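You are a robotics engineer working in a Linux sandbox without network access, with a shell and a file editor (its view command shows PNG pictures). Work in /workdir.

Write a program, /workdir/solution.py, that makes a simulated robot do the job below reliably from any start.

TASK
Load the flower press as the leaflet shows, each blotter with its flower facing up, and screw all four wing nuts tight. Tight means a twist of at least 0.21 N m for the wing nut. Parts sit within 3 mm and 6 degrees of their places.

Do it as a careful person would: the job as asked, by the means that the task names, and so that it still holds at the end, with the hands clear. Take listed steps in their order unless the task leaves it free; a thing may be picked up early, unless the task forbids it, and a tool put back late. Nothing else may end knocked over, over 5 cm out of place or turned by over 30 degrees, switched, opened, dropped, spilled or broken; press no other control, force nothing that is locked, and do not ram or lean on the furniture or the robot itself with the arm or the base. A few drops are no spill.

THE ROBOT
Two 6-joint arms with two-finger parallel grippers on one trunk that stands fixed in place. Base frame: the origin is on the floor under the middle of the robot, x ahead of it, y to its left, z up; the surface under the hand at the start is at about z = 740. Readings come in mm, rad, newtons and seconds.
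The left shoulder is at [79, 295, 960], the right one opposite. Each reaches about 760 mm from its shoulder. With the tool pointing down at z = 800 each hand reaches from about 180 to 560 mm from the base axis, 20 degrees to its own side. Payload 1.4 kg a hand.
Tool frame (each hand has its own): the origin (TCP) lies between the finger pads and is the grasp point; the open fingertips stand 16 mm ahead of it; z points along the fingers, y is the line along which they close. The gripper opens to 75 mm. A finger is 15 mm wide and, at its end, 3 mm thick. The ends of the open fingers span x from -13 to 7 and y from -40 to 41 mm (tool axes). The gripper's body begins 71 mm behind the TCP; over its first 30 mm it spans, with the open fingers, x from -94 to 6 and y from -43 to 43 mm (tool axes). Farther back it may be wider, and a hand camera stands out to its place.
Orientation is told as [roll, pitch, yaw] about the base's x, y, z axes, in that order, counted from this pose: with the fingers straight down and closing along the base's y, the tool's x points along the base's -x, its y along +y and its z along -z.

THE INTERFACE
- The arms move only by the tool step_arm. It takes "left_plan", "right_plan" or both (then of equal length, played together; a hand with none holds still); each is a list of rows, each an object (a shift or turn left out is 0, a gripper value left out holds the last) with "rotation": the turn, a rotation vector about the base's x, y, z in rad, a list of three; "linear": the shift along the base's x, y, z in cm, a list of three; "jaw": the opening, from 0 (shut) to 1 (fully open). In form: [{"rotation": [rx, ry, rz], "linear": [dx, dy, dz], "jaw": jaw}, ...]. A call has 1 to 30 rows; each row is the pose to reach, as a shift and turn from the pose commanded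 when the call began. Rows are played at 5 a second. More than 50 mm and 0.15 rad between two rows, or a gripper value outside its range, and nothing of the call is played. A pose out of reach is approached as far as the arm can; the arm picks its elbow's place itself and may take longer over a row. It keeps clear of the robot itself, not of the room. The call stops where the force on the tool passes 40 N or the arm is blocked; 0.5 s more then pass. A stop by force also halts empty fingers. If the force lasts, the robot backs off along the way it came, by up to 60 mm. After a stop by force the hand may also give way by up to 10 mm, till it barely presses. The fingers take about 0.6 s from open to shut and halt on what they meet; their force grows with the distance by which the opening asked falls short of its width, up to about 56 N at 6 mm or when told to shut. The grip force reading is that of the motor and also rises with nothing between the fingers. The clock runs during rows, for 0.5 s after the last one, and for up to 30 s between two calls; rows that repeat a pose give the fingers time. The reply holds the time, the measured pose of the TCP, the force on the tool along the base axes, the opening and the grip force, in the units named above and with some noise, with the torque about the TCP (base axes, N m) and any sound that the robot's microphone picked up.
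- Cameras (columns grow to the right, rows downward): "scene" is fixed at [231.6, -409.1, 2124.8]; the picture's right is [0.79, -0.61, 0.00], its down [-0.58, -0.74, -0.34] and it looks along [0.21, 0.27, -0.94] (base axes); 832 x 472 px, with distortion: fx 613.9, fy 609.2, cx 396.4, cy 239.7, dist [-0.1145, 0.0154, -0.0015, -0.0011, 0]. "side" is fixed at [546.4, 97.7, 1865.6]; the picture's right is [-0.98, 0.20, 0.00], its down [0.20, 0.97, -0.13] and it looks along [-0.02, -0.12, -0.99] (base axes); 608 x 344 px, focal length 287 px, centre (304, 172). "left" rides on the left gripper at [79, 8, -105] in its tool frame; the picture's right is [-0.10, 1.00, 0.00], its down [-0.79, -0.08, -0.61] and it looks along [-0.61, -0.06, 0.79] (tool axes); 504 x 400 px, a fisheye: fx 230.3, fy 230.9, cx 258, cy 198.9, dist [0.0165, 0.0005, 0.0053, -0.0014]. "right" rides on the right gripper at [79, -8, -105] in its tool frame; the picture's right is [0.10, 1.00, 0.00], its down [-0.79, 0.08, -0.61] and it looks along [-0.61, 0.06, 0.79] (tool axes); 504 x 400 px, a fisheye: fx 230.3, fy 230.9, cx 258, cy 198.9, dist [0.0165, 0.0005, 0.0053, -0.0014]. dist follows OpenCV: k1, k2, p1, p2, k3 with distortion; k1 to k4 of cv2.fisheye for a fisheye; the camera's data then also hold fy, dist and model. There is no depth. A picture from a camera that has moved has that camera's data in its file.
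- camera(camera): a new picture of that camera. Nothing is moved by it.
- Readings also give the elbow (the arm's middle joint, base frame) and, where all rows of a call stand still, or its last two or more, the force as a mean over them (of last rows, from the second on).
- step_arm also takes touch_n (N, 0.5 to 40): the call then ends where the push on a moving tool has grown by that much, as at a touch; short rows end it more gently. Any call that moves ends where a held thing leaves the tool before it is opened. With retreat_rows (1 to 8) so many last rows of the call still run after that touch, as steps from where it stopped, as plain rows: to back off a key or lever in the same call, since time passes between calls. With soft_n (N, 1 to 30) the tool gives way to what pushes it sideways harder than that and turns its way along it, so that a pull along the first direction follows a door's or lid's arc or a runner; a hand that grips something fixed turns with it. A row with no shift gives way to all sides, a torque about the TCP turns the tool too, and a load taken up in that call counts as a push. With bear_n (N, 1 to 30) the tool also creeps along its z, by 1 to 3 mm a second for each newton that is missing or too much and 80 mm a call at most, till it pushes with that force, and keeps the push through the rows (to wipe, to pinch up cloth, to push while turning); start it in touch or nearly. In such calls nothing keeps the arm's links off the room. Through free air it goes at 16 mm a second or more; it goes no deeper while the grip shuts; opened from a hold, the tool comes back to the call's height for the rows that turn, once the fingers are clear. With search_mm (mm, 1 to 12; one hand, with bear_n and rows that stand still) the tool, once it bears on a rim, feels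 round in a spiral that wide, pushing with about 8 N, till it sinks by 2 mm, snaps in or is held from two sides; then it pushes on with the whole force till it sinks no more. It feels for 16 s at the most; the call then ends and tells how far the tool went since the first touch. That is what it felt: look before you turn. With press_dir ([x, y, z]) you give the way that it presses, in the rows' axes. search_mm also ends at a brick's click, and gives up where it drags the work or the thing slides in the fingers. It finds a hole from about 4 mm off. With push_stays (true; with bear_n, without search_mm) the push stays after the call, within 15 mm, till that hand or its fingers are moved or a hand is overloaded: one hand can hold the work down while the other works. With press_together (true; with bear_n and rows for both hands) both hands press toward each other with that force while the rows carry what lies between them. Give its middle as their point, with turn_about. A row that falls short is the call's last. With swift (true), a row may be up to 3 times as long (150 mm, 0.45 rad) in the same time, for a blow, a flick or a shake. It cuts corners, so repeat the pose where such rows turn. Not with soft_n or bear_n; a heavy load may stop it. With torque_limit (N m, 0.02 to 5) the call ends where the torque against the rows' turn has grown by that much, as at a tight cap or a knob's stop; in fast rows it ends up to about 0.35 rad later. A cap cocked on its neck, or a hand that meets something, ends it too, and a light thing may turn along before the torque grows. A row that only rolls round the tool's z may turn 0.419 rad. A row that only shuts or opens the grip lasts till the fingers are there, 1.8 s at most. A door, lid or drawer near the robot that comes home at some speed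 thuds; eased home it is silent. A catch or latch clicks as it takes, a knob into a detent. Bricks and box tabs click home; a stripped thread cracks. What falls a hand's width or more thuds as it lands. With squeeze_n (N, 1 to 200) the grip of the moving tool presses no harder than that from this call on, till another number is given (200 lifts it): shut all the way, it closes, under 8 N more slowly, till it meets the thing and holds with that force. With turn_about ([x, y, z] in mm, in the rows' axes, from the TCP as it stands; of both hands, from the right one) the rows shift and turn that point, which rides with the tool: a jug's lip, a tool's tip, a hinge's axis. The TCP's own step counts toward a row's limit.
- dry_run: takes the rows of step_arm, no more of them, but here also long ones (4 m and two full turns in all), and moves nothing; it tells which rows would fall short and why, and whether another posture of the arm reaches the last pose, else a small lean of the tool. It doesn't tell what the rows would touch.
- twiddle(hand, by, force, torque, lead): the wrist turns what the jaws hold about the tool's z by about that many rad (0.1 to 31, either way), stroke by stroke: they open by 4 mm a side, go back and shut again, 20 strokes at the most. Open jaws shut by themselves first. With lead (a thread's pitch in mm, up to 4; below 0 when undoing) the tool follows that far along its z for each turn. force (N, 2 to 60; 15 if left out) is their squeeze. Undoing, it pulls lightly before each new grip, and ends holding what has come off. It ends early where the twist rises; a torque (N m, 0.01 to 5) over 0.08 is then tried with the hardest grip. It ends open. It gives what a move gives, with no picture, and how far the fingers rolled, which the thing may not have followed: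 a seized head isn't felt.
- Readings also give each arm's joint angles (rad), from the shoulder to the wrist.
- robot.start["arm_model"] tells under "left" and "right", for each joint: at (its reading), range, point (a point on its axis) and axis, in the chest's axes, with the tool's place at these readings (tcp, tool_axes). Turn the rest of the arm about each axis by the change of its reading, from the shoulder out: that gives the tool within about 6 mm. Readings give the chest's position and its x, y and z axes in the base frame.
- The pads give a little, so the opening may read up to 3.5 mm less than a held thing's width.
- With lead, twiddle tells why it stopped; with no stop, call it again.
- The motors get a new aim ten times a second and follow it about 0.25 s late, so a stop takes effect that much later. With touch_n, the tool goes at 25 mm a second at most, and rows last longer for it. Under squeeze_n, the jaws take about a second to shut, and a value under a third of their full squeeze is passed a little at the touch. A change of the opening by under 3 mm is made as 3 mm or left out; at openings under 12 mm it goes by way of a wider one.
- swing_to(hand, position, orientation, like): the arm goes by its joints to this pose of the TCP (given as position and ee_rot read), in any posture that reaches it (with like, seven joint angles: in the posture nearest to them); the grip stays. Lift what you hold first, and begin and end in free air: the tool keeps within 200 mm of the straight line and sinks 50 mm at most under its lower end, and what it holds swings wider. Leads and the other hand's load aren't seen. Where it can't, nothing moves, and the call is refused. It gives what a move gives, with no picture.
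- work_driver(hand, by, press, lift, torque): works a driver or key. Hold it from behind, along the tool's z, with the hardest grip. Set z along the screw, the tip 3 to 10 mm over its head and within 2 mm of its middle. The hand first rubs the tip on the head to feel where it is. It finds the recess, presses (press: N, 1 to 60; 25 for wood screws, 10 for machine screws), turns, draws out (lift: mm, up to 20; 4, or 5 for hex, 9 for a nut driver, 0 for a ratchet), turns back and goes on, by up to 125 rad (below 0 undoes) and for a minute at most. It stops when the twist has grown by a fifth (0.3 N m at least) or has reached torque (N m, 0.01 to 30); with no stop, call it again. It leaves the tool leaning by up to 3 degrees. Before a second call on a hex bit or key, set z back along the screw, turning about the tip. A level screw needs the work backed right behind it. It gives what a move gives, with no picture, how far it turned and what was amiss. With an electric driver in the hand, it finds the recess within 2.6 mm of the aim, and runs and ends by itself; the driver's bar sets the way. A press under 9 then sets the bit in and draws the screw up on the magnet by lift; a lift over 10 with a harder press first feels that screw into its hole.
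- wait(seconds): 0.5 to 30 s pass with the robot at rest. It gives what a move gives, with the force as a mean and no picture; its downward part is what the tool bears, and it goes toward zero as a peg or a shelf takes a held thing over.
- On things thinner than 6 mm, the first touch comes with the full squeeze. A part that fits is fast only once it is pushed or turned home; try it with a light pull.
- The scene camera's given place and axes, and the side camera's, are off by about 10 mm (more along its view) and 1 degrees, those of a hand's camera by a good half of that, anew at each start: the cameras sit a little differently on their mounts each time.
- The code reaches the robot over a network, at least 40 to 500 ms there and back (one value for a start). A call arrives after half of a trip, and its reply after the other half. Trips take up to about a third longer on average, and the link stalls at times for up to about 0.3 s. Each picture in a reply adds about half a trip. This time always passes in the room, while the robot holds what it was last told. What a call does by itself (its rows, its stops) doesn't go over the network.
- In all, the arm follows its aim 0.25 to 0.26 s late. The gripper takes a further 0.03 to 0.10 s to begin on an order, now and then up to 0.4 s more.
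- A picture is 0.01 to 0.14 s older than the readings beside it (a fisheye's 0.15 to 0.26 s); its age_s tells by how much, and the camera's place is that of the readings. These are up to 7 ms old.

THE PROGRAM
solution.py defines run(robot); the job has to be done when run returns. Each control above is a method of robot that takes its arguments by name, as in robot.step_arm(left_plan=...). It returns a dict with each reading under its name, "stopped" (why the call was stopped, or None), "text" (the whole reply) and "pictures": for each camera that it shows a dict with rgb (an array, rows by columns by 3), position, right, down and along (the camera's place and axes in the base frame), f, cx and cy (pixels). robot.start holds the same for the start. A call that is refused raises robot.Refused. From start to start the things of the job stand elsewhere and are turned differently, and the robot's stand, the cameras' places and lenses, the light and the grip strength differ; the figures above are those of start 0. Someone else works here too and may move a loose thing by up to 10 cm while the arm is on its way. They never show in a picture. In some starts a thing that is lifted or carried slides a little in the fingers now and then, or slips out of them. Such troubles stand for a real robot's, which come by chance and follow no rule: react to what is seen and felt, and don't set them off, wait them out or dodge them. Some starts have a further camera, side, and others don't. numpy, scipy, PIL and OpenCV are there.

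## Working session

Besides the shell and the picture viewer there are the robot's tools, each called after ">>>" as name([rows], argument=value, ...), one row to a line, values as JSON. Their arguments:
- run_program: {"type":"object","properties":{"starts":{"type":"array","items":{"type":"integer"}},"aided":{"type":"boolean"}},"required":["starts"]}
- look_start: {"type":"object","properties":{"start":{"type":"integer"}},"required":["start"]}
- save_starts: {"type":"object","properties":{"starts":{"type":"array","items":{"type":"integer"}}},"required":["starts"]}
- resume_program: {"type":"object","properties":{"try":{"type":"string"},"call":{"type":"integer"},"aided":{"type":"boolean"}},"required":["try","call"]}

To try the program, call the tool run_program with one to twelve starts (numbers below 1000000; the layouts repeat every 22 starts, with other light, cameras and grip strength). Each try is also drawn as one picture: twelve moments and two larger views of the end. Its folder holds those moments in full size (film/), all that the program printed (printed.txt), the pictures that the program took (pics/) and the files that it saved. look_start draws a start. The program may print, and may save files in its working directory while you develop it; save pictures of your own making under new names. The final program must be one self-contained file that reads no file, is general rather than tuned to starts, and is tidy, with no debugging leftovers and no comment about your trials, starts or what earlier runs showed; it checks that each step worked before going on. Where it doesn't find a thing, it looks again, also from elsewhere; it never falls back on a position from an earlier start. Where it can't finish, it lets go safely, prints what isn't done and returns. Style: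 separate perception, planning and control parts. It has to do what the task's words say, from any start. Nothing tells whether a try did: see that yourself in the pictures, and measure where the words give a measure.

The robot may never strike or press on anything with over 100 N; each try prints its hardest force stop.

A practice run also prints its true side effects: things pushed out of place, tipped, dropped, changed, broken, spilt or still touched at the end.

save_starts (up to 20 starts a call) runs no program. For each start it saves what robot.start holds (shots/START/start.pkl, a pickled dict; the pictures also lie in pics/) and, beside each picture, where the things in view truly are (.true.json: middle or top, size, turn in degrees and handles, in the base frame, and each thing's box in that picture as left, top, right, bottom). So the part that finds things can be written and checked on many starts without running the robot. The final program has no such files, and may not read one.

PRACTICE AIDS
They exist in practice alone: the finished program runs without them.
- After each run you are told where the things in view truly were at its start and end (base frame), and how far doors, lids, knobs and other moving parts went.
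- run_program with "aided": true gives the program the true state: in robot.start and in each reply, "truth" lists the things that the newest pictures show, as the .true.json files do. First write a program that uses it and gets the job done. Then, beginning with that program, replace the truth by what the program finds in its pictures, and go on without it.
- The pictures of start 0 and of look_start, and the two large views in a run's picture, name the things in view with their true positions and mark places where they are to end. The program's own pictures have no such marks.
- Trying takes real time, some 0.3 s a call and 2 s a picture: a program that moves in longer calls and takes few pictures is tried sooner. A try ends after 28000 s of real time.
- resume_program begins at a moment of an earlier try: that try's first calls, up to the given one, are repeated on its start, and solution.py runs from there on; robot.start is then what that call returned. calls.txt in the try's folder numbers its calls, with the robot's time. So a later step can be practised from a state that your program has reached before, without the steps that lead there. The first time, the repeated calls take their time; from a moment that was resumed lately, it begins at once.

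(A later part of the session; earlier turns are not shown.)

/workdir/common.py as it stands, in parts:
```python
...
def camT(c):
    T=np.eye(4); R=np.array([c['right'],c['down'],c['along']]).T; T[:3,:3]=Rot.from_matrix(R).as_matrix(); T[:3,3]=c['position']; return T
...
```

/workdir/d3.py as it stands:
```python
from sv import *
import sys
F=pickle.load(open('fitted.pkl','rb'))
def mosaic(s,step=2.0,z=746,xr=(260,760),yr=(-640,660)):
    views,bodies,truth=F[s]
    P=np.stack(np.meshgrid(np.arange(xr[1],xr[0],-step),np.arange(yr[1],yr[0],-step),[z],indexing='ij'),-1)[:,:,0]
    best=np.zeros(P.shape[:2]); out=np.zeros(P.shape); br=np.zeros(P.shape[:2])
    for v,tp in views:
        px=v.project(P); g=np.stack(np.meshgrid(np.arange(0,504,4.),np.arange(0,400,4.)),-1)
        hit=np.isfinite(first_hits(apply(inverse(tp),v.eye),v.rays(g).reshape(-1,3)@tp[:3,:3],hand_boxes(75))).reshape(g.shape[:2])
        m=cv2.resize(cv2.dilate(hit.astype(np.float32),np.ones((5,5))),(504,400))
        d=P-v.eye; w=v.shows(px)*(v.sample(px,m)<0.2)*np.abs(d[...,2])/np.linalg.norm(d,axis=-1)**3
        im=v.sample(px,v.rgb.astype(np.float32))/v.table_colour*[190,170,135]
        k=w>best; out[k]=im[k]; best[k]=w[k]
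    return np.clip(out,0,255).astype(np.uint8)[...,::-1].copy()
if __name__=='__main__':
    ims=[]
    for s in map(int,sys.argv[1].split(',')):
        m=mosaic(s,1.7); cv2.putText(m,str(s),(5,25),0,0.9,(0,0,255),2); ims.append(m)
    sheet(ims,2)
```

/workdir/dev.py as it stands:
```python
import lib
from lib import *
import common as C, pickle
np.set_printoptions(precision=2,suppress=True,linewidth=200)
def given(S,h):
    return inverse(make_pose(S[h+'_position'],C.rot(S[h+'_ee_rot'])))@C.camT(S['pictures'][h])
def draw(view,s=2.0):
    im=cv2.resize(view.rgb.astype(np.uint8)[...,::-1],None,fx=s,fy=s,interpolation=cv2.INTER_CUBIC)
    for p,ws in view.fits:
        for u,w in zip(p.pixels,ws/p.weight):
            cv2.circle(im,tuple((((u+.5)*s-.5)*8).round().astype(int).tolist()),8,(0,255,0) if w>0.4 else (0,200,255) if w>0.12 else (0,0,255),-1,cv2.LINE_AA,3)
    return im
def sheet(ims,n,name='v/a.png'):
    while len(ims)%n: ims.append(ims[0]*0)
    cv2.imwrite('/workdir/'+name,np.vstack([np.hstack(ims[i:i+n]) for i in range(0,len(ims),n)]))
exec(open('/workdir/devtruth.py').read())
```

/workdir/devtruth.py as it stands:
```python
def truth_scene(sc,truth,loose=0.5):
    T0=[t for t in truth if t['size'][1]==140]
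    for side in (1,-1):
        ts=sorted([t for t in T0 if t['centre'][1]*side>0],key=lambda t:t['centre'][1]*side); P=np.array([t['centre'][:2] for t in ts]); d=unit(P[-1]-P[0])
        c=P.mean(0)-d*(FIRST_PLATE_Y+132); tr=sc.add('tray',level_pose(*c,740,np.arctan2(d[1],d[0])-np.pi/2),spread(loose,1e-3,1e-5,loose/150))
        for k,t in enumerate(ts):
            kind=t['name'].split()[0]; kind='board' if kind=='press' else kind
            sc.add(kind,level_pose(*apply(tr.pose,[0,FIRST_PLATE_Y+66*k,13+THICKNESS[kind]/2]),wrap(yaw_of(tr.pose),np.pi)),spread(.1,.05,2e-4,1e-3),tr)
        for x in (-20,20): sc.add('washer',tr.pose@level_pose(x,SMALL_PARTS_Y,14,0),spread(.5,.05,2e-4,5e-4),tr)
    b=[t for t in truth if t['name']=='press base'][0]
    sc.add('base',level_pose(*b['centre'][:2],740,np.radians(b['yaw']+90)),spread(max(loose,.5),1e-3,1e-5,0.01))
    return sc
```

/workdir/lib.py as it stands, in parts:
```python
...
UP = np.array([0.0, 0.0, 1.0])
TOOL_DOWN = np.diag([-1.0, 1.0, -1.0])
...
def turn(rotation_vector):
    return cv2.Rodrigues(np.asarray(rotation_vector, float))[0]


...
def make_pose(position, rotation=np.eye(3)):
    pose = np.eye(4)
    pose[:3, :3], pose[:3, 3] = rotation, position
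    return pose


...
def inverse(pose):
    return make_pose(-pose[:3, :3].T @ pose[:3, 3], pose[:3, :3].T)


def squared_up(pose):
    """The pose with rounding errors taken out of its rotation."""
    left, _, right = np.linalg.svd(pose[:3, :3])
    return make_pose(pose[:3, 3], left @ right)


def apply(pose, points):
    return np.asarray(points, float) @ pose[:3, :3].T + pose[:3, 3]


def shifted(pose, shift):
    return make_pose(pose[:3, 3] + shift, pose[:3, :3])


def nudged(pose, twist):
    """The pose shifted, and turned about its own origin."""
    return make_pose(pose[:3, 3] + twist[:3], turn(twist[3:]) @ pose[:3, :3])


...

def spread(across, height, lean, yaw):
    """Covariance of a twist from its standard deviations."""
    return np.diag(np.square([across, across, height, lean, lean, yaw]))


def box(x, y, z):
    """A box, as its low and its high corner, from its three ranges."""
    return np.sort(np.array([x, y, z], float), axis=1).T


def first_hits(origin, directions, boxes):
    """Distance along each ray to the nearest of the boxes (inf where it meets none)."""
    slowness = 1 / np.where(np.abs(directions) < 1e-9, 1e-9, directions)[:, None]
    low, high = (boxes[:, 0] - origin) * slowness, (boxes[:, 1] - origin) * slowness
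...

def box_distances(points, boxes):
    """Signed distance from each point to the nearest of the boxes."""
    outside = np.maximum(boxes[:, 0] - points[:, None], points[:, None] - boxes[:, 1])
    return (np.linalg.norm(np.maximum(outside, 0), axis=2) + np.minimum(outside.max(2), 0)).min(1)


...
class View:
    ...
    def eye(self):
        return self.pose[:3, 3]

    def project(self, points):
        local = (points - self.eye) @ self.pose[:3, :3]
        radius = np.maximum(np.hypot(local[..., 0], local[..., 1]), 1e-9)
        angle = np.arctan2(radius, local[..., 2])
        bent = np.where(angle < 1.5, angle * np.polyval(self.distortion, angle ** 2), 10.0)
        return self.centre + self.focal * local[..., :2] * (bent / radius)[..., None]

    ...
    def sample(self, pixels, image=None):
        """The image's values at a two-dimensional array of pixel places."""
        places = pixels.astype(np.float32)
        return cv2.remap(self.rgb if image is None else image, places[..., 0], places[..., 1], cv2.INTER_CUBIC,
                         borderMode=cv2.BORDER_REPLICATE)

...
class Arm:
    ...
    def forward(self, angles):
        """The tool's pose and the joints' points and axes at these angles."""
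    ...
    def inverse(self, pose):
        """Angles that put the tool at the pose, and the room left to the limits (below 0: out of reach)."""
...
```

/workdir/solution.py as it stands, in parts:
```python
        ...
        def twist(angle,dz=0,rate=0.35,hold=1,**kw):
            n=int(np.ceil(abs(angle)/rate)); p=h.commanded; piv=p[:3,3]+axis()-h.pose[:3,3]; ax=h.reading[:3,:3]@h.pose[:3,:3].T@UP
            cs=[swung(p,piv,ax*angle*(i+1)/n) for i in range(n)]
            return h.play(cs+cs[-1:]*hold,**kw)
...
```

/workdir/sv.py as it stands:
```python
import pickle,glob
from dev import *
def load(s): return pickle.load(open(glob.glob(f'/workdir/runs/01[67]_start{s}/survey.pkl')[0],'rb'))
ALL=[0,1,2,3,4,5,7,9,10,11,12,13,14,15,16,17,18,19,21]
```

```bash
cd /workdir; cat runs/008_start6/solution.py; echo ------; cat runs/013_start6/solution.py; echo -----; cat runs/012_start6/solution.py; echo -----; cat solution.py; echo ----; cat runs/010_start6/solution.py
```

```text
import sys; sys.path.insert(0,'/workdir')
from rig import *
def run(robot):
    R,sc,L,Rt=boot(robot)
    save('boot',R,sc,L,Rt)
    base=sc.of_kind('base')[0]; trays=sc.of_kind('tray')
    try:
        h=L if base.position[1]>-20 else Rt
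        def goal():
            p=apply(base.pose,[-58,0,68]); y=yaw_of(base.pose)
            for t in np.arange(0,0.8,0.02):
                g=tool(p,y,t); g=g@make_pose([7,0,6])
                if h.arm.angles_for(shifted(g,[0,0,40]))[1]>0.05: print('tilt',t); return g
        h.move(shifted(goal(),[0,0,60]),opening=50); snap(h); h.move(shifted(goal(),[0,0,30])); snap(h)
        g=goal(); h.move(g,speed=10); settle(h,g); snap(h,'between'); print(err(h,goal()))
        for o in (62,66,69,72,75):
            h.set_opening(o); print(o,h.arm.opening,R.last[h.name+'_grasp_force'],h.force,err(h,g))
        snap(h,'spread'); print(tr(R,'base'))
        rel=inverse(base.pose)@h.pose; b0=base.pose
        sc.reset(base,base.pose,spread(1,1,.01,.02),h.arm)
        xw=min(t.position[0] for t in trays)-85-80-25; d=b0[0,3]-xw
        path=[shifted(b0,-b0[:3,0]*d*f) for f in (0.15,0.5,1)]; path+=[level_pose(xw,0,740,0)]
        for b in path:
            h.move(b@rel,speed=12); print('goal',b[:3,3],h.force,h.stopped,h.arm.opening)
            sc.loosen(base,spread(1,1,.01,.03)); print(snap(h,'drag'),base.position,np.degrees(yaw_of(base.pose)),np.degrees(lean_of(base.pose)),tr(R,'base'))
            if h.stopped: break
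        h.set_opening(50); sc.reset(base,level_pose(*base.position[:2],740,yaw_of(base.pose)),spread(2,1e-3,1e-5,0.02))
        h.move(shifted(h.pose,[0,0,60])); snap(h); h.move(tool(base.position+[20,0,130])); snap(h); print(base.position,tr(R,'base'))
        h.move(tool([330,330*h.side,900],0,0))
        save('dragged',R,sc,L,Rt)
    finally: dump(R)
------
import sys; sys.path.insert(0,'/workdir')
from rig import *
def run(robot):
    R,sc,L,Rt=restore('012_start6/pecked',robot); refresh(sc)
    base=sc.of_kind('base')[0]; h=L
    try:
        w=sc.of_kind('nut')[0]; stack,end=1,-1
        foot=lambda: apply(inverse(base.pose)@w.pose,[0,0,-8])-stud_tip(stack,end)
        def look(tag):
            sc.loosen(w,spread(.1,.2,.01,.03)); sc.loosen(base,spread(.3,1e-3,1e-5,.004)); ok=snap(h,tag); e=foot()
            print(R.n,tag,ok,'foot',e,'yaw %.0f'%np.degrees(yaw_of(w.pose)),'sup %.2f %.2f'%(w.support,base.support),'lean %.1f'%np.degrees(lean_of(w.pose)),'F',h.force,'T',R.last['left_torque'],h.arm.opening,tr(R,'nut',w.position),tr(R,'base')); return e
        for k in range(3):
            h.play([shifted(h.commanded,[0,0,-3])]*2); look('deeper')
        h.play([shifted(h.commanded,[0,0,5])]*2); look('eased')
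        axis=lambda: apply(base.pose,stud_tip(stack,end))
        def twist(angle,dz=0,**kw):
            n=int(np.ceil(abs(angle)/0.35)); p=h.pose
            p=shifted(make_pose(p[:3,3],p[:3,:3]),[0,0,0]); lag=twist_between(h.reading,h.commanded)*[0,0,1,0,0,0]
            cs=[nudged(h.reading_for(shifted(swung(p,axis(),UP*angle*(i+1)/n),[0,0,dz*(i+1)/n])),lag) for i in range(n)]
            h.play(cs+cs[-1:],swift=True,**kw)
        twist(-np.pi/2); look('turned'); twist(-np.pi/2); look('turned')
        for k in range(6):
            h.set_opening(46); sc.reset(w,w.pose,spread(.3,.3,0.02,0.05),base); look('open')
            g=lambda yaw: tool(np.r_[axis()[:2],w.position[2]+4],yaw)@make_pose([1,0,-9])
            y=wrap(yaw_of(w.pose)-0.9,np.pi)+0.9; y0=yaw_of(h.pose@make_pose([0,0,0],TOOL_DOWN))
            n=9; cs=[h.reading_for(g(y0+(y-y0)*(i+1)/n)) for i in range(n)]; h.play(cs+cs[-1:],swift=True); look('back'); print(err(h,g(y)))
            h.set_opening(0,squeeze_n=15); sc.reset(w,w.pose,spread(.5,.3,0.02,0.05),h.arm)
            twist(-np.pi); look('turned')
        h.set_opening(46); sc.reset(w,w.pose,spread(.3,.3,0.02,0.05),base); look('open')
        save('turned',R,sc,L,Rt)
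    finally: dump(R)
-----
import sys; sys.path.insert(0,'/workdir')
from rig import *
def run(robot):
    R,sc,L,Rt=restore('011_start6/hover',robot); refresh(sc)
    base=sc.of_kind('base')[0]; h=L
    try:
        w=sc.of_kind('nut')[0]; stack,end=1,-1
        goal=lambda z: base.pose@level_pose(*(stud_tip(stack,end)+[0,0,8+z]),0.9)@inverse(w.local)
        foot=lambda: apply(inverse(base.pose)@w.pose,[0,0,-8])-stud_tip(stack,end)
        def look(tag):
            sc.loosen(w,spread(.05,.05,.003,.003)); sc.loosen(base,spread(.2,1e-3,1e-5,.002)); ok=snap(h,tag); e=foot()
            print(R.n,tag,ok,'foot',e,'sup %.2f %.2f'%(w.support,base.support),'lean %.1f'%np.degrees(lean_of(w.pose)),'F',h.force,'T',R.last['left_torque'],tr(R,'nut'),tr(R,'base')); return e
        g=h.reading_for(goal(6))
        for name,off,speed in (('up8 fast',[0,0,8],10),('up8 slow',[0,0,8],2),('diag slow',[4,4,8],2),('diag fast',[4,4,8],10),('up20',[0,0,20],5)):
            E=[]
            for i in range(7):
                h._glide([shifted(g,off)],10,1); h._glide([g],speed,1); E.append(h.reading[:3,3]-g[:3,3])
            print(name,'mean',np.mean(E,0),'sd',np.std(E,0)); print(np.array(E).T)
        fix=np.zeros(3)
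        for i in range(8):
            h.move(shifted(goal(8),fix)); h.move(shifted(goal(-5),fix),speed=3); e=look('peck')
            if e[2]<-1.2 or np.linalg.norm(e[:2])<0.35: break
            fix[:2]-=0.8*(base.pose[:3,:3]@e)[:2]
        save('pecked',R,sc,L,Rt)
    finally: dump(R)
-----
import sys; sys.path.insert(0,'/workdir')
from rig import *
def run(robot):
    R,sc,L,Rt=restore('014_start6/seated',robot); refresh(sc)
    base=sc.of_kind('base')[0]; h=L
    try:
        w=sc.of_kind('nut')[0]; stack,end=1,-1
        hy=lambda: yaw_of(h.pose@make_pose([0,0,0],TOOL_DOWN))
        def look(tag):
            sc.loosen(w,spread(.05,.05,.002,.08)); sc.loosen(base,spread(2,1e-3,1e-5,.04)); ok=snap(h,tag)
            dq=h.arm.inverse(h.commanded)[0]-h.arm.angles; n=tr(R,'nut',w.position); b=tr(R,'base')
            print(R.n,tag,int(ok),'hand %.1f z %.1f'%(np.degrees(hy()),h.pose[2,3]),'dq',(dq*1000).round().astype(int),'F',R.last.get('left_force'),'Tz',R.last['left_torque'][2],'W',[t[0][2] for t in tr(R,'washer',w.position)],'w',h.arm.opening,'nut',n and n[0][1],'base',b and b[0][:2],'rel',n and b and n[0][1]-b[0][1])
            return n
        axis=lambda: apply(base.pose,stud_tip(stack,end))
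        def twist(angle,dz=0,rate=0.35,hold=1,**kw):
            n=int(np.ceil(abs(angle)/rate)); p=h.commanded; piv=p[:3,3]+axis()-h.pose[:3,3]; ax=h.reading[:3,:3]@h.pose[:3,:3].T@UP
            cs=[swung(p,piv,ax*angle*(i+1)/n) for i in range(n)]
            return h.play(cs+cs[-1:]*hold,**kw)
        def regrip(sq):
            h.set_opening(46); sc.reset(w,base.pose@level_pose(*(stud_tip(stack,end)-[0,0,4.5]),yaw_of(w.pose)-yaw_of(base.pose)),spread(.1,.5,0.002,0.08),base); n=look('open')
            g=lambda yaw: tool(np.r_[axis()[:2],803.5-3],yaw)@make_pose([2,0,-16])
            ny=np.radians(n[0][1]+90) if n else yaw_of(w.pose)
            y=wrap(ny+np.pi/2+0.35,np.pi)-0.35; y0=hy()
            n=6; cs=[h.reading_for(g(y0+(y-y0)*(i+1)/n)) for i in range(n)]; h.play(cs+cs[-1:],swift=True); look('back'); settle(h,g(y),0.7); print(err(h,g(y)))
            h.set_opening(0,squeeze_n=sq); look('shut')
        def press(d):
            c=h.commanded; h.play([shifted(c,[0,0,-d*k/4]) for k in (1,2,3,4,4)]); look('press')
        regrip(200); press(26)
        for k in range(14):
            twist(-0.07,rate=0.035,hold=2); look('more')
            if R.last['left_torque'][2]>0.5: break
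        twist(0.05,rate=0.035); press(-26)
        for lim in (0.2,0.3,0.45,0.7):
            regrip(200); press(26); twist(-0.87,rate=0.03,hold=0,torque_limit=lim); look('lim%.2f'%lim)
            if not h.stopped: press(-26)
        h.set_opening(46); look('open')
    finally: dump(R)
----
import sys; sys.path.insert(0,'/workdir')
from rig import *
def run(robot):
    R,sc,L,Rt=restore('009_start6/four',robot); refresh(sc)
    base=sc.of_kind('base')[0]; trays=sc.of_kind('tray')
    for b in sc.bodies:
        if b.carrier is base: b.local=shifted(b.local,[0,0,2])
    for t in trays:
        for x in NUT_PEGS_X: sc.add('nut',t.pose@level_pose(x,SMALL_PARTS_Y,13,0),spread(.7,.1,2e-3,0.05),t)
    try:
      K=sc.of_kind
      for h,body,stack,z,pk in ((L,K('felt')[2],1,32,0),(L,K('felt')[3],-1,32,1),(Rt,K('yellow')[0],1,38,0),(Rt,K('purple')[0],-1,38,0),(Rt,K('board')[1],-1,42,1),(L,K('board')[0],1,42,0)):
        pick_plate(h,body,6 if body.kind=='felt' else 10); put_plate(h,body,base,stack,z)
        if pk: park(h)
      save('plates',R,sc,L,Rt)
      for w in K('washer'):
        h=L if w.position[1]>0 else Rt; stack=h.side; end=1 if w.position[0]>w.carrier.position[0] else -1
        if h is Rt and L.pose[1,3]<200: park(L)
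        fr=lambda: level_pose(*w.position,wrap(yaw_of(w.carrier.pose),np.pi)); _,t=pitched(h,fr(),[0,0,12])
        goal=lambda: fr()@tool([0,0,0],0,t)@make_pose([0,0,-12])
        h.move(shifted(h.pose,[0,0,max(0,860-h.pose[2,3])]),shifted(goal(),[0,0,80]),opening=32); snap(h,'over')
        h.move(shifted(goal(),[0,0,22])); snap(h,'near'); settle(h,shifted(goal(),[0,0,16]),1.5)
        h.step(goal(),speed=8); settle(h,goal(),1.2); snap(h,'at'); print('tilt',t,'grasp err',err(h,goal()))
        h.set_opening(0,squeeze_n=10); print('width',h.arm.opening,h.robot.last[h.name+'_grasp_force'])
        sc.reset(w,fr(),spread(1.5,1,0.05,1e-4),h.arm)
        h.move(shifted(h.pose,[0,0,25]),speed=8); snap(h,'lifted'); print('lifted',w.local[:3,3],w.support,h.arm.opening,tr(R,'',w.position),w.position,np.degrees(lean_of(w.pose)))
        goal=lambda z: base.pose@make_pose(stud_tip(stack,end)+[0,0,1+z])@inverse(w.local)
        def look(tag):
            sc.loosen(w,spread(.2,.2,.01,1e-4)); sc.loosen(base,spread(.2,1e-3,1e-5,.002)); ok=snap(h,tag); e=apply(inverse(base.pose),w.position)-stud_tip(stack,end)-UP
            print(R.n,tag,ok,'hole',e,'sup %.2f %.2f'%(w.support,base.support),'lean %.1f'%np.degrees(lean_of(w.pose)),'F',h.force); return e
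        h.move(shifted(h.pose,[0,0,60]),goal(25),speed=25); look('above'); h.move(goal(8)); look('hover')
        for attempt in range(6):
            for i in range(5):
                h.step(goal(2.5)); e=look('hover')
                if np.linalg.norm(e[:2])<0.8 and e[2]>0.5: break
            h.step(goal(-7),speed=3); e=look('down')
            if e[2]<-3: break
        h.set_opening(30); sc.reset(w,base.pose@make_pose(stud_tip(stack,end)-[0,0,13]),spread(.4,1,.003,1e-4),base)
        h.move(shifted(h.pose,[0,0,50])); snap(h,'left'); print(w.support,w.local[:3,3],tr(R,'',w.position),tr(R,'base'))
      park(Rt)
      save('washers',R,sc,L,Rt)
    finally: dump(R)
```

View /workdir/start0/pics/000_scene.png

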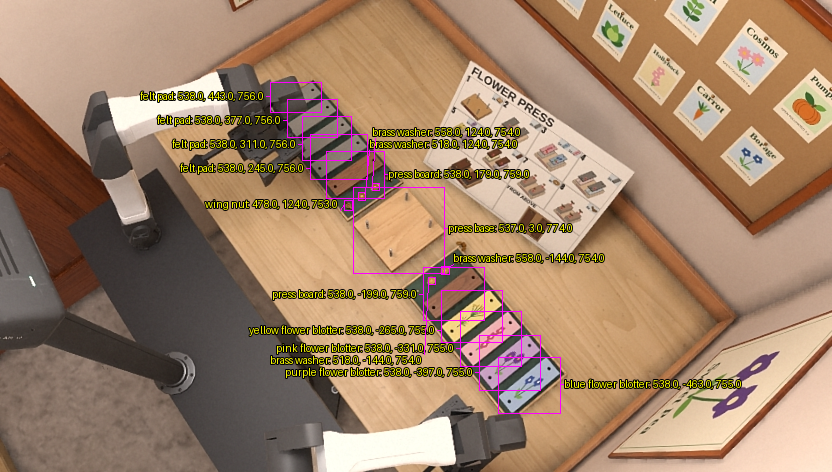

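```bash
cd /workdir; export OMP_NUM_THREADS=1; python d3.py 0,3,4,11,13,14,15,17; python - <<'E'
import pickle,numpy as np
for s in range(22):
    S=pickle.load(open(f'/workdir/shots/{s}/start.pkl','rb'))
    import json,glob
    T={}
    for f in glob.glob(f'/workdir/shots/{s}/pics/*.true.json')+glob.glob(f'/workdir/shots/{s}/*.true.json'):
        j=json.load(open(f)); j=j if isinstance(j,list) else j.get('things',j)
        for t in j: T[(t['name'],tuple(t['centre']))]=t
    b=[t for t in T.values() if t['name']=='press base']
    print(s,np.round(S['left_position']),np.round(S['right_position']),b[0]['centre'][:2],b[0]['yaw'],[(np.round(t['centre']).astype(int).tolist(),t['tilt']) for t in T.values() if 'nut' in t['name'] and abs(t['tilt'])>3])
E
```

```text
0 [332. 212. 998.] [ 272. -449.  961.] [537.0, 3.0] -89.0 []
1 [300. 148. 964.] [ 256. -471. 1006.] [545.0, -73.0] -90.0 []
2 [307. 129. 963.] [ 344. -193.  963.] [537.0, -55.0] -93.0 []
3 [341. 198. 962.] [ 283. -427.  960.] [542.0, 46.0] -88.0 []
4 [347. 189. 963.] [ 275. -443.  982.] [537.0, -7.0] -82.0 [([540, 113, 751], 90)]
5 [304. 251. 963.] [ 292. -415. 1000.] [551.0, 44.0] -91.0 []
6 [251. 476. 962.] [ 271. -449. 1005.] [551.0, -10.0] -95.0 []
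7 [265. 458. 962.] [ 260. -472.  961.] [529.0, -58.0] -94.0 []
8 [249. 476. 964.] [ 272. -448.  961.] [528.0, 2.0] -90.0 []
9 [301. 147. 963.] [ 257. -469. 1005.] [537.0, -66.0] -88.0 []
10 [322. 224. 962.] [ 293. -411.  989.] [550.0, 90.0] -90.0 []
11 [327. 368. 963.] [ 308. -378.  960.] [476.0, 141.0] -91.0 [([340, 324, 746], 122)]
12 [275. 282. 963.] [ 303. -390.  960.] [555.0, 146.0] -91.0 []
13 [348. 309. 963.] [ 294. -413.  961.] [556.0, 80.0] -90.0 [([435, -23, 746], 90)]
14 [ 298.  152. 1029.] [ 258. -471.  995.] [517.0, -59.0] -98.0 []
15 [ 247.  479. 1000.] [ 274. -444.  961.] [510.0, -10.0] -89.0 [([552, 107, 751], 90)]
16 [252. 475. 963.] [ 272. -452.  962.] [532.0, -8.0] -90.0 []
17 [309. 371. 999.] [ 309. -375.  961.] [449.0, 139.0] -93.0 []
18 [336. 206. 985.] [ 295. -412.  961.] [539.0, 87.0] -89.0 [([464, 208, 751], 90)]
19 [ 324.  324. 1009.] [ 302. -392.  960.] [550.0, 140.0] -90.0 []
20 [ 285.  274. 1022.] [ 306. -385.  960.] [497.0, 139.0] -88.0 []
21 [297. 264. 964.] [ 302. -390.  961.] [544.0, 142.0] -98.0 []
```

View /workdir/v/a.png

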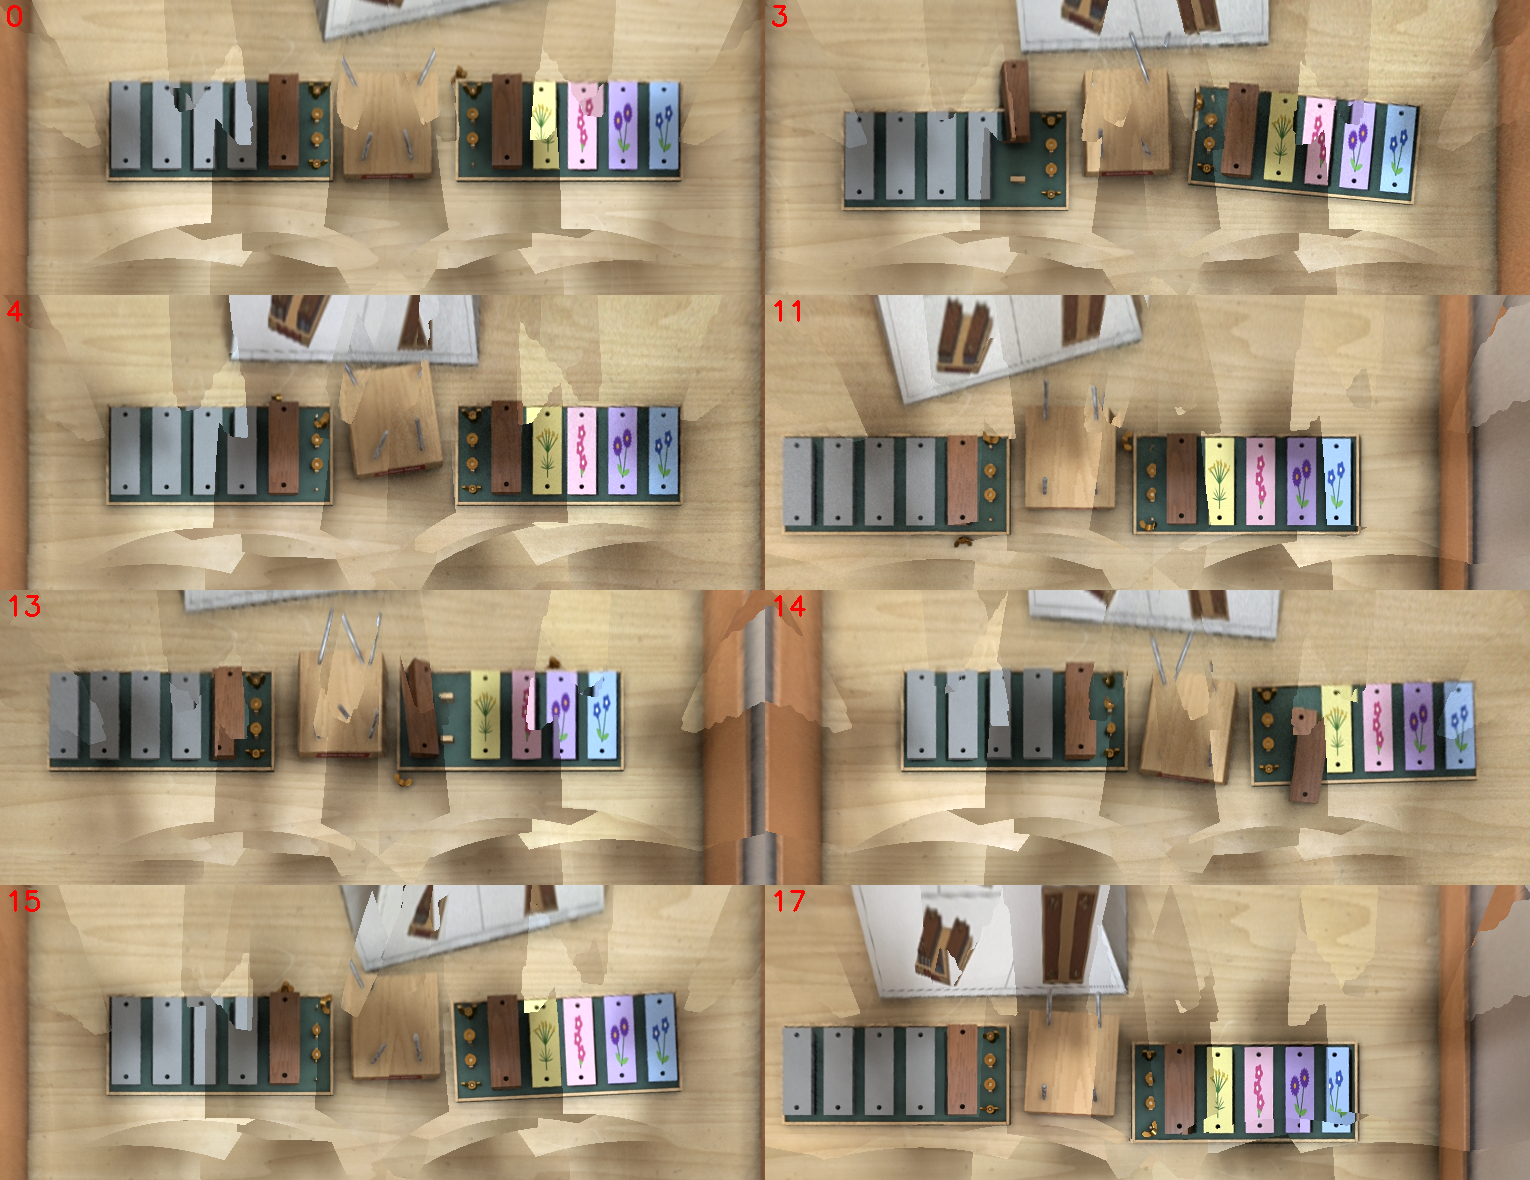

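```bash
cd /workdir; export OMP_NUM_THREADS=1; python - <<'E'
import pickle,numpy as np,cv2
from dev import *
ims=[]
for s in list(range(0,40,1)):
    S=pickle.load(open(f'/workdir/shots/{s}/start.pkl','rb'))
    rgb=S['pictures']['scene']['rgb']; f=rgb.astype(float)
    m=((f.min(2)>np.percentile(f.min(2),88))).astype(np.uint8)
    m=cv2.morphologyEx(m,cv2.MORPH_CLOSE,np.ones((5,5)))
    p=S['pictures']['scene']; T=C.camT(p); q=(np.array([760,60,800])-T[:3,3])@T[:3,:3]; u=np.array([p['cx'],p['cy']])+p['f']*q[:2]/q[2]
    a=(np.array([760,-60,800])-T[:3,3])@T[:3,:3]; d=np.array([p['cx'],p['cy']])+p['f']*a[:2]/a[2]-u
    sc=1.0/ (np.linalg.norm(d)/120)/2.2
    M=cv2.getRotationMatrix2D(tuple(u),np.degrees(np.arctan2(d[1],d[0])),sc); M[:,2]+=np.array([190,100])-u
    im=cv2.warpAffine(rgb[...,::-1],M,(380,190),flags=cv2.INTER_CUBIC); cv2.putText(im,str(s),(3,18),0,0.6,(0,0,255),2); ims.append(im)
sheet(ims[:24],4)
E
```

```text
(no output)
```

View /workdir/v/a.png

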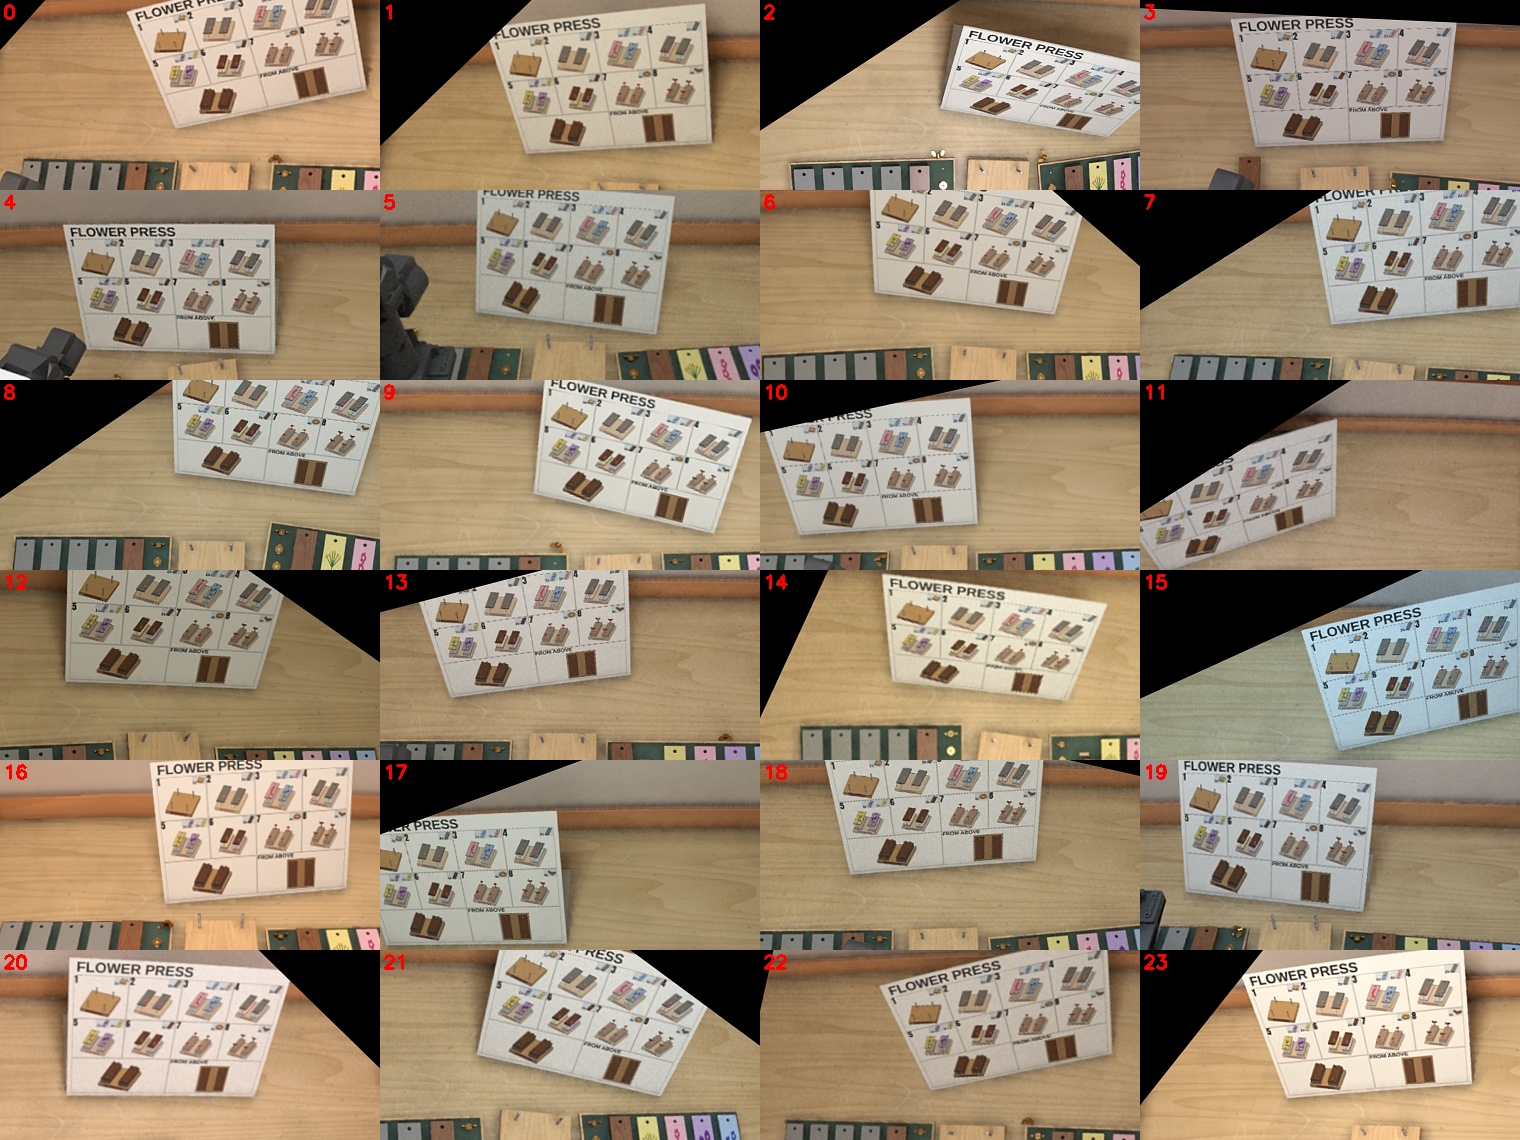

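```bash
cd /workdir; mkdir -p old; cp -r src old/src1; cp lib.py old/lib1.py; cp rig.py old/; python - <<'E'
import re
p='/workdir/src/p0_geometry.py'; s=open(p).read()
s=s.replace('''def spread(across, height, lean, yaw):
    """Covariance of a twist from its standard deviations."""
    return np.diag(np.square([across, across, height, lean, lean, yaw]))
''','''def spread(across, height, lean, yaw):
    """Standard deviations of a twist."""
    return np.array([across, across, height, lean, lean, yaw])


def tool_pose(position, yaw=0.0, pitch=0.0):
    """A tool that closes along a level line, its fingers pointing down and by the pitch forward."""
    return make_pose(position, turn(UP * yaw) @ turn([0, -pitch, 0]) @ TOOL_DOWN)


def grid(xs, ys, z):
    return np.stack(np.meshgrid(xs, ys, [z], indexing="ij"), -1)[:, :, 0]
''')
s=s.replace('''def shifted(pose, shift):
    return make_pose(pose[:3, 3] + shift, pose[:3, :3])
''','''def shifted(pose, shift):
    return make_pose(pose[:3, 3] + shift, pose[:3, :3])


def raised(pose, height):
    return shifted(pose, UP * height)
''')
s=s[:s.index('def box_distances')]+'''def corners(one_box):
    return np.array(list(itertools.product(*one_box.T)))


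def fill_outline(image, points, value):
    """Paints the convex outline of points, given as columns and rows, into the image."""
    cv2.fillConvexPoly(image, cv2.convexHull(np.round(np.clip(points, -4000, 4000) * 16).astype(np.int32)), value, shift=4)


'''
open(p,'w').write(s)
E
cat > src/p1_model.py <<'E'
# ======================================================================================
# The kit and the hand: shapes, colours and the leaflet's recipe
# ======================================================================================

# The layers from the bottom up, for the left and for the right stack.
LAYERS = (("felt", "felt"), ("pink", "blue"), ("felt", "felt"), ("yellow", "purple"), ("board", "board"))
PLATES = ("felt", "board", "yellow", "pink", "purple", "blue")
BRASS = ("washer", "nut")
INVENTORY = ("tray", "tray", "base") + sum(LAYERS, ()) + BRASS * 4

TABLE_Z = 740.0
PLATE_LENGTH, PLATE_WIDTH, HOLE_X, HOLE_RADIUS = 140.0, 46.0, 58.0, 3.6
THICKNESS = {"felt": 6.0, "board": 12.0, "yellow": 4.0, "pink": 4.0, "purple": 4.0, "blue": 4.0, "washer": 2.0}
BASE_LENGTH, BASE_WIDTH, BASE_HEIGHT = 160.0, 150.0, 22.0
STUD_Y, STUD_RADIUS, STUD_TOP = 44.0, 2.9, 68.0
WASHER_RADIUS, WASHER_BORE = 9.0, 3.5
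HUB_RADIUS, HUB_HEIGHT, NUT_BORE, WING_THICKNESS, WING_TIP_Z = 6.4, 8.0, 3.0, 2.8, 4.0
WING_OUTLINE = np.array([(5.5, -5.5), (10.5, -3.5), (14.3, 0.0), (15.5, 4.0), (14.7, 8.0), (9.2, 8.0), (5.5, 1.5)])
NUT_REST_LEANS = (0.0, 1.57, 2.13)
TRAY_X, TRAY_Y, TRAY_RIM, TRAY_FLOOR, TRAY_HEIGHT, TRAY_REST = 80.0, 187.5, 5.0, 5.0, 9.0, 13.0
SMALL_PARTS_Y, PLATE_SEATS_Y, RISER_X = -162.5, -107.5 + 66.0 * np.arange(5), 32.0
PEGS_X = {"washer": (-20.0, 20.0), "nut": (-60.0, 60.0)}

# Colours as multiples of the table's, which cancels the light and the camera's cast.
COLOURS = {"felt": (0.70, 0.80, 1.02), "board": (0.67, 0.54, 0.51), "yellow": (1.10, 1.17, 0.99),
           "pink": (1.05, 0.96, 1.33), "purple": (0.86, 0.86, 1.47), "blue": (0.78, 1.04, 1.57),
           "wood": (1.05, 1.01, 0.99), "lining": (0.27, 0.38, 0.42), "steel": (0.66, 0.72, 0.89),
           "finger": (0.22, 0.24, 0.27)}

# A finger at levels along the tool's z: x of its back, and its thickness. Its front is flat.
FINGER_Z = np.array([16.0, 13.0, 8.0, 0.0, -10.0, -20.0, -30.0, -40.0, -50.0, -60.0, -70.0])
FINGER_BACK = np.array([-5.8, -8.3, -13.1, -19.2, -25.4, -31.9, -38.2, -45.9, -52.0, -58.0, -64.0])
FINGER_THICKNESS = np.array([2.6, 3.3, 4.1, 5.5, 7.2, 11.1, 15.3, 19.5, 23.5, 25.4, 26.0])
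FINGER_FRONT, FINGER_TIP, FULL_OPENING = 6.8, 16.0, 75.0


def finger_at(levels):
    """The x of a finger's back, and its thickness, at these levels."""
    return tuple(np.interp(-levels, -FINGER_Z, values) for values in (FINGER_BACK, FINGER_THICKNESS))


def hand_boxes(opening):
    """Boxes, in the tool frame, that enclose the fingers and the gripper's body."""
    boxes = [box((-94, 7), (-52, 52), (-160, -68))]
    for side, level in itertools.product((-1, 1), range(len(FINGER_Z) - 1)):
        inner = side * opening / 2
        boxes.append(box((FINGER_BACK[level + 1], FINGER_FRONT), (inner, inner + side * FINGER_THICKNESS[level + 1]),
                         FINGER_Z[level:level + 2]))
    return np.array(boxes)


class Edges:
    """Points on the borders of level faces, each with the way out of its face."""

    def __init__(self, points, outward, colour, needs_wall=False):
        self.points, self.outward = np.asarray(points, float), np.asarray(outward, float)
        self.colour, self.needs_wall = colour, needs_wall

    @classmethod
    def rectangle(cls, half_x, half_y, z, colour, sense=1, step=4.0, **options):
        points, outward = [], []
        for axis, (reach, span) in enumerate([(half_x, half_y), (half_y, half_x)]):
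            for side, along in itertools.product((-1, 1), np.linspace(2.5 - span, span - 2.5, int(2 * span / step))):
                points.append([side * reach, along, z] if axis == 0 else [along, side * reach, z])
                outward.append(np.eye(3)[axis] * side * sense)
        return cls(points, outward, colour, **options)

    @classmethod
    def circle(cls, x, z, radius, colour, sense=1, count=12):
        angles = np.arange(count) * 2 * np.pi / count
        ring = np.stack([np.cos(angles), np.sin(angles), 0 * angles], 1)
        return cls(ring * radius + [x, 0, z], ring * sense, colour)


def stud_tip(stack, end):
    """Tip of a stud in the base's frame; stack is +1 for the left one, end +1 for the far one."""
    return np.array([end * HOLE_X, stack * STUD_Y, STUD_TOP])


STUDS = ((1, 1), (1, -1), (-1, 1), (-1, -1))


def cylinder(radius, low, high):
    return np.vstack([Edges.circle(0, z, radius, "brass", count=24).points for z in (low, high)])


# The corners of the brass things' convex parts. A nut's origin is the top of its hub; its wings lie along y.
BRASS_PARTS = {"washer": [cylinder(WASHER_RADIUS, -THICKNESS["washer"] / 2, THICKNESS["washer"] / 2)],
               "nut": [cylinder(HUB_RADIUS, -HUB_HEIGHT, 0.0)]
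               + [np.array([[face * WING_THICKNESS / 2, side * y, z] for face in (-1, 1) for y, z in WING_OUTLINE])
                  for side in (-1, 1)]}


def underside(kind):
    """How far a part reaches below its origin."""
    return HUB_HEIGHT if kind == "nut" else THICKNESS[kind] / 2


def holes_of(kind):
    """Where the studs enter a part, in its own frame."""
    return np.array([[x, 0, -underside(kind)] for x in ((-HOLE_X, HOLE_X) if kind in PLATES else (0,))])


def shape_of(kind):
    """Boxes and edges of a thing. Trays and the base have their origin on the table, plates in the middle."""
    if kind == "tray":
        x, y, z = TRAY_X + TRAY_RIM, TRAY_Y + TRAY_RIM, (0, TRAY_HEIGHT)
        boxes = [box((-x, x), (-y, y), (0, TRAY_FLOOR))]
        boxes += [box((s * TRAY_X, s * x), (-y, y), z) for s in (-1, 1)]
        boxes += [box((-x, x), (s * TRAY_Y, s * y), z) for s in (-1, 1)]
        posts = [(peg, SMALL_PARTS_Y, 1.5, 1.5, TRAY_REST + 2) for peg in PEGS_X["washer"]]
        posts += [(peg, SMALL_PARTS_Y, 1.5, 1.5, TRAY_REST - 2) for peg in PEGS_X["nut"]]
        posts += [(peg, SMALL_PARTS_Y, 9, 3, TRAY_REST) for peg in PEGS_X["washer"]]
        posts += [(s * RISER_X, seat, 4, 13, TRAY_REST) for s in (-1, 1) for seat in PLATE_SEATS_Y]
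        boxes += [box((a - da, a + da), (b - db, b + db), (0, top)) for a, b, da, db, top in posts]
        edges = [Edges.rectangle(TRAY_X, TRAY_Y, TRAY_HEIGHT, "wood", -1, 7.0),
                 Edges.rectangle(x, y, TRAY_HEIGHT, "wood", 1, 7.0, needs_wall=True)]
    elif kind == "base":
        x, y = BASE_LENGTH / 2, BASE_WIDTH / 2
        boxes = [box((-x, x), (-y, y), (0, BASE_HEIGHT))]
        boxes += [box(tip[0] + np.array([-2, 2]), tip[1] + np.array([-2, 2]), (BASE_HEIGHT, STUD_TOP))
                  for tip in itertools.starmap(stud_tip, STUDS)]
        edges = [Edges.rectangle(x, y, BASE_HEIGHT, "wood")]
    elif kind == "washer":
        z = underside(kind)
        boxes = [box((-7.5, 7.5), (-4.5, 4.5), (-z, z)), box((-4.5, 4.5), (-7.5, 7.5), (-z, z))]
        edges = [Edges.circle(0, z, WASHER_BORE, "brass", -1)]
    elif kind == "nut":
        boxes = [box((-5, 5), (-4, 4), (-HUB_HEIGHT, 0)), box((-4, 4), (-5, 5), (-HUB_HEIGHT, 0))]
        boxes += [box((-1.2, 1.2), (side * 8, side * 14.5), (-2, 7.5)) for side in (-1, 1)]
        edges = [Edges.circle(0, 0, NUT_BORE, "bore", -1)]
    else:
        x, y, z = PLATE_LENGTH / 2, PLATE_WIDTH / 2, underside(kind)
        boxes = [box((-x, x), (-y, y), (-z, z))]
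        edges = [Edges.rectangle(x, y, z, kind)]
        edges += [Edges.circle(end * HOLE_X, z, HOLE_RADIUS, kind, -1) for end in (-1, 1)]
        if kind == "board":
            edges.append(Edges.rectangle(x, y, -z, kind, needs_wall=True))
    return np.array(boxes), edges


class Body:
    """A rigid thing. Its pose is kept relative to its carrier: the table (None), the base or an arm."""

    def __init__(self, kind, block):
        self.kind, self.block = kind, block
        self.boxes, self.edges = shape_of(kind)
        self.parts = BRASS_PARTS.get(kind) or [corners(one_box) for one_box in self.boxes]
        self.points = np.vstack(self.parts)
        self.found, self.misses = False, 0
        self.seen, self.support, self.squash = 0.0, 0.0, 1.0
        self.put(np.eye(4), None)

    def put(self, pose, carrier):
        self.carrier = carrier
        self.local = squared_up(inverse(carrier.pose) @ pose if carrier else pose)

    @property
    def pose(self):
        return self.carrier.pose @ self.local if self.carrier else self.local

    @property
    def position(self):
        return self.pose[:3, 3]

    def chain(self):
        """The body and all that carries it."""
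        link = self
        while link:
            yield link
            link = link.carrier

    def state(self):
        return self.local

    def restore(self, state, change):
        self.local = nudged(state, change)

    def twist_per_change(self):
        """How the body's twist in the base frame follows from a change of its state."""
        return np.kron(np.eye(2), self.carrier.pose[:3, :3] if self.carrier else np.eye(3))


class Relief:
    """A map of how high the given things stand over the table."""

    ORIGIN, SIZE = np.array([100.0, -750.0]), (700, 1500)

    def __init__(self, bodies):
        self.heights = np.full(self.SIZE, TABLE_Z, np.float32)
        for part in sorted((apply(body.pose, part) for body in bodies for part in body.parts), key=lambda part: part[:, 2].max()):
            fill_outline(self.heights, (part[:, :2] - self.ORIGIN)[:, ::-1], float(part[:, 2].max()))
        self._widened = {0: self.heights}
        self._gaps = None

    def _at(self, image, points):
        cells = np.clip(np.round(points[..., :2] - self.ORIGIN).astype(int), 0, np.array(self.SIZE) - 1)
        return image[cells[..., 0], cells[..., 1]]

    def height(self, points, within=0):
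        """The highest top within so many whole mm of each point."""
        if within not in self._widened:
            self._widened[within] = cv2.dilate(self.heights, cv2.getStructuringElement(cv2.MORPH_ELLIPSE, (2 * within + 1,) * 2))
        return self._at(self._widened[within], points)

    def gap(self, points):
        """Distance from each point to the nearest thing, below 0 inside one."""
        if self._gaps is None:
            bare = (self.heights < TABLE_Z + 1).astype(np.uint8)
            self._gaps = cv2.distanceTransform(bare, cv2.DIST_L2, 5) - cv2.distanceTransform(1 - bare, cv2.DIST_L2, 5)
        return self._at(self._gaps, points)


E
python - <<'E'
import pickle,numpy as np,cv2,sys
sys.path.insert(0,'/workdir')
from dev import *
F=pickle.load(open('/workdir/fitted.pkl','rb'))
# look at the empty seat / pegs in layouts 3 and 13
ims=[]
for s,side,vis in ((3,0,(0,5)),(13,1,(7,12))):
    views,bodies,truth=F[s]; tr=[p for k,p in bodies if k=='tray'][side]
    for vi in vis:
        v=views[vi][0]; P=np.stack(np.meshgrid(np.arange(90,-90,-.3),np.arange(-200,-70,.3),[13],indexing='ij'),-1)[:,:,0]
        im=np.clip(v.sample(v.project(apply(tr,P)),v.rgb.astype(np.float32)),0,255).astype(np.uint8)[...,::-1].copy()
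        for x in (-32,32): cv2.rectangle(im,(int((-107.5-13+200)/.3),int((90-x-4)/.3)),(int((-107.5+13+200)/.3),int((90-x+4)/.3)),(0,0,255),1)
        ims.append(im)
sheet(ims,4)
E
```

```text
(no output)
```

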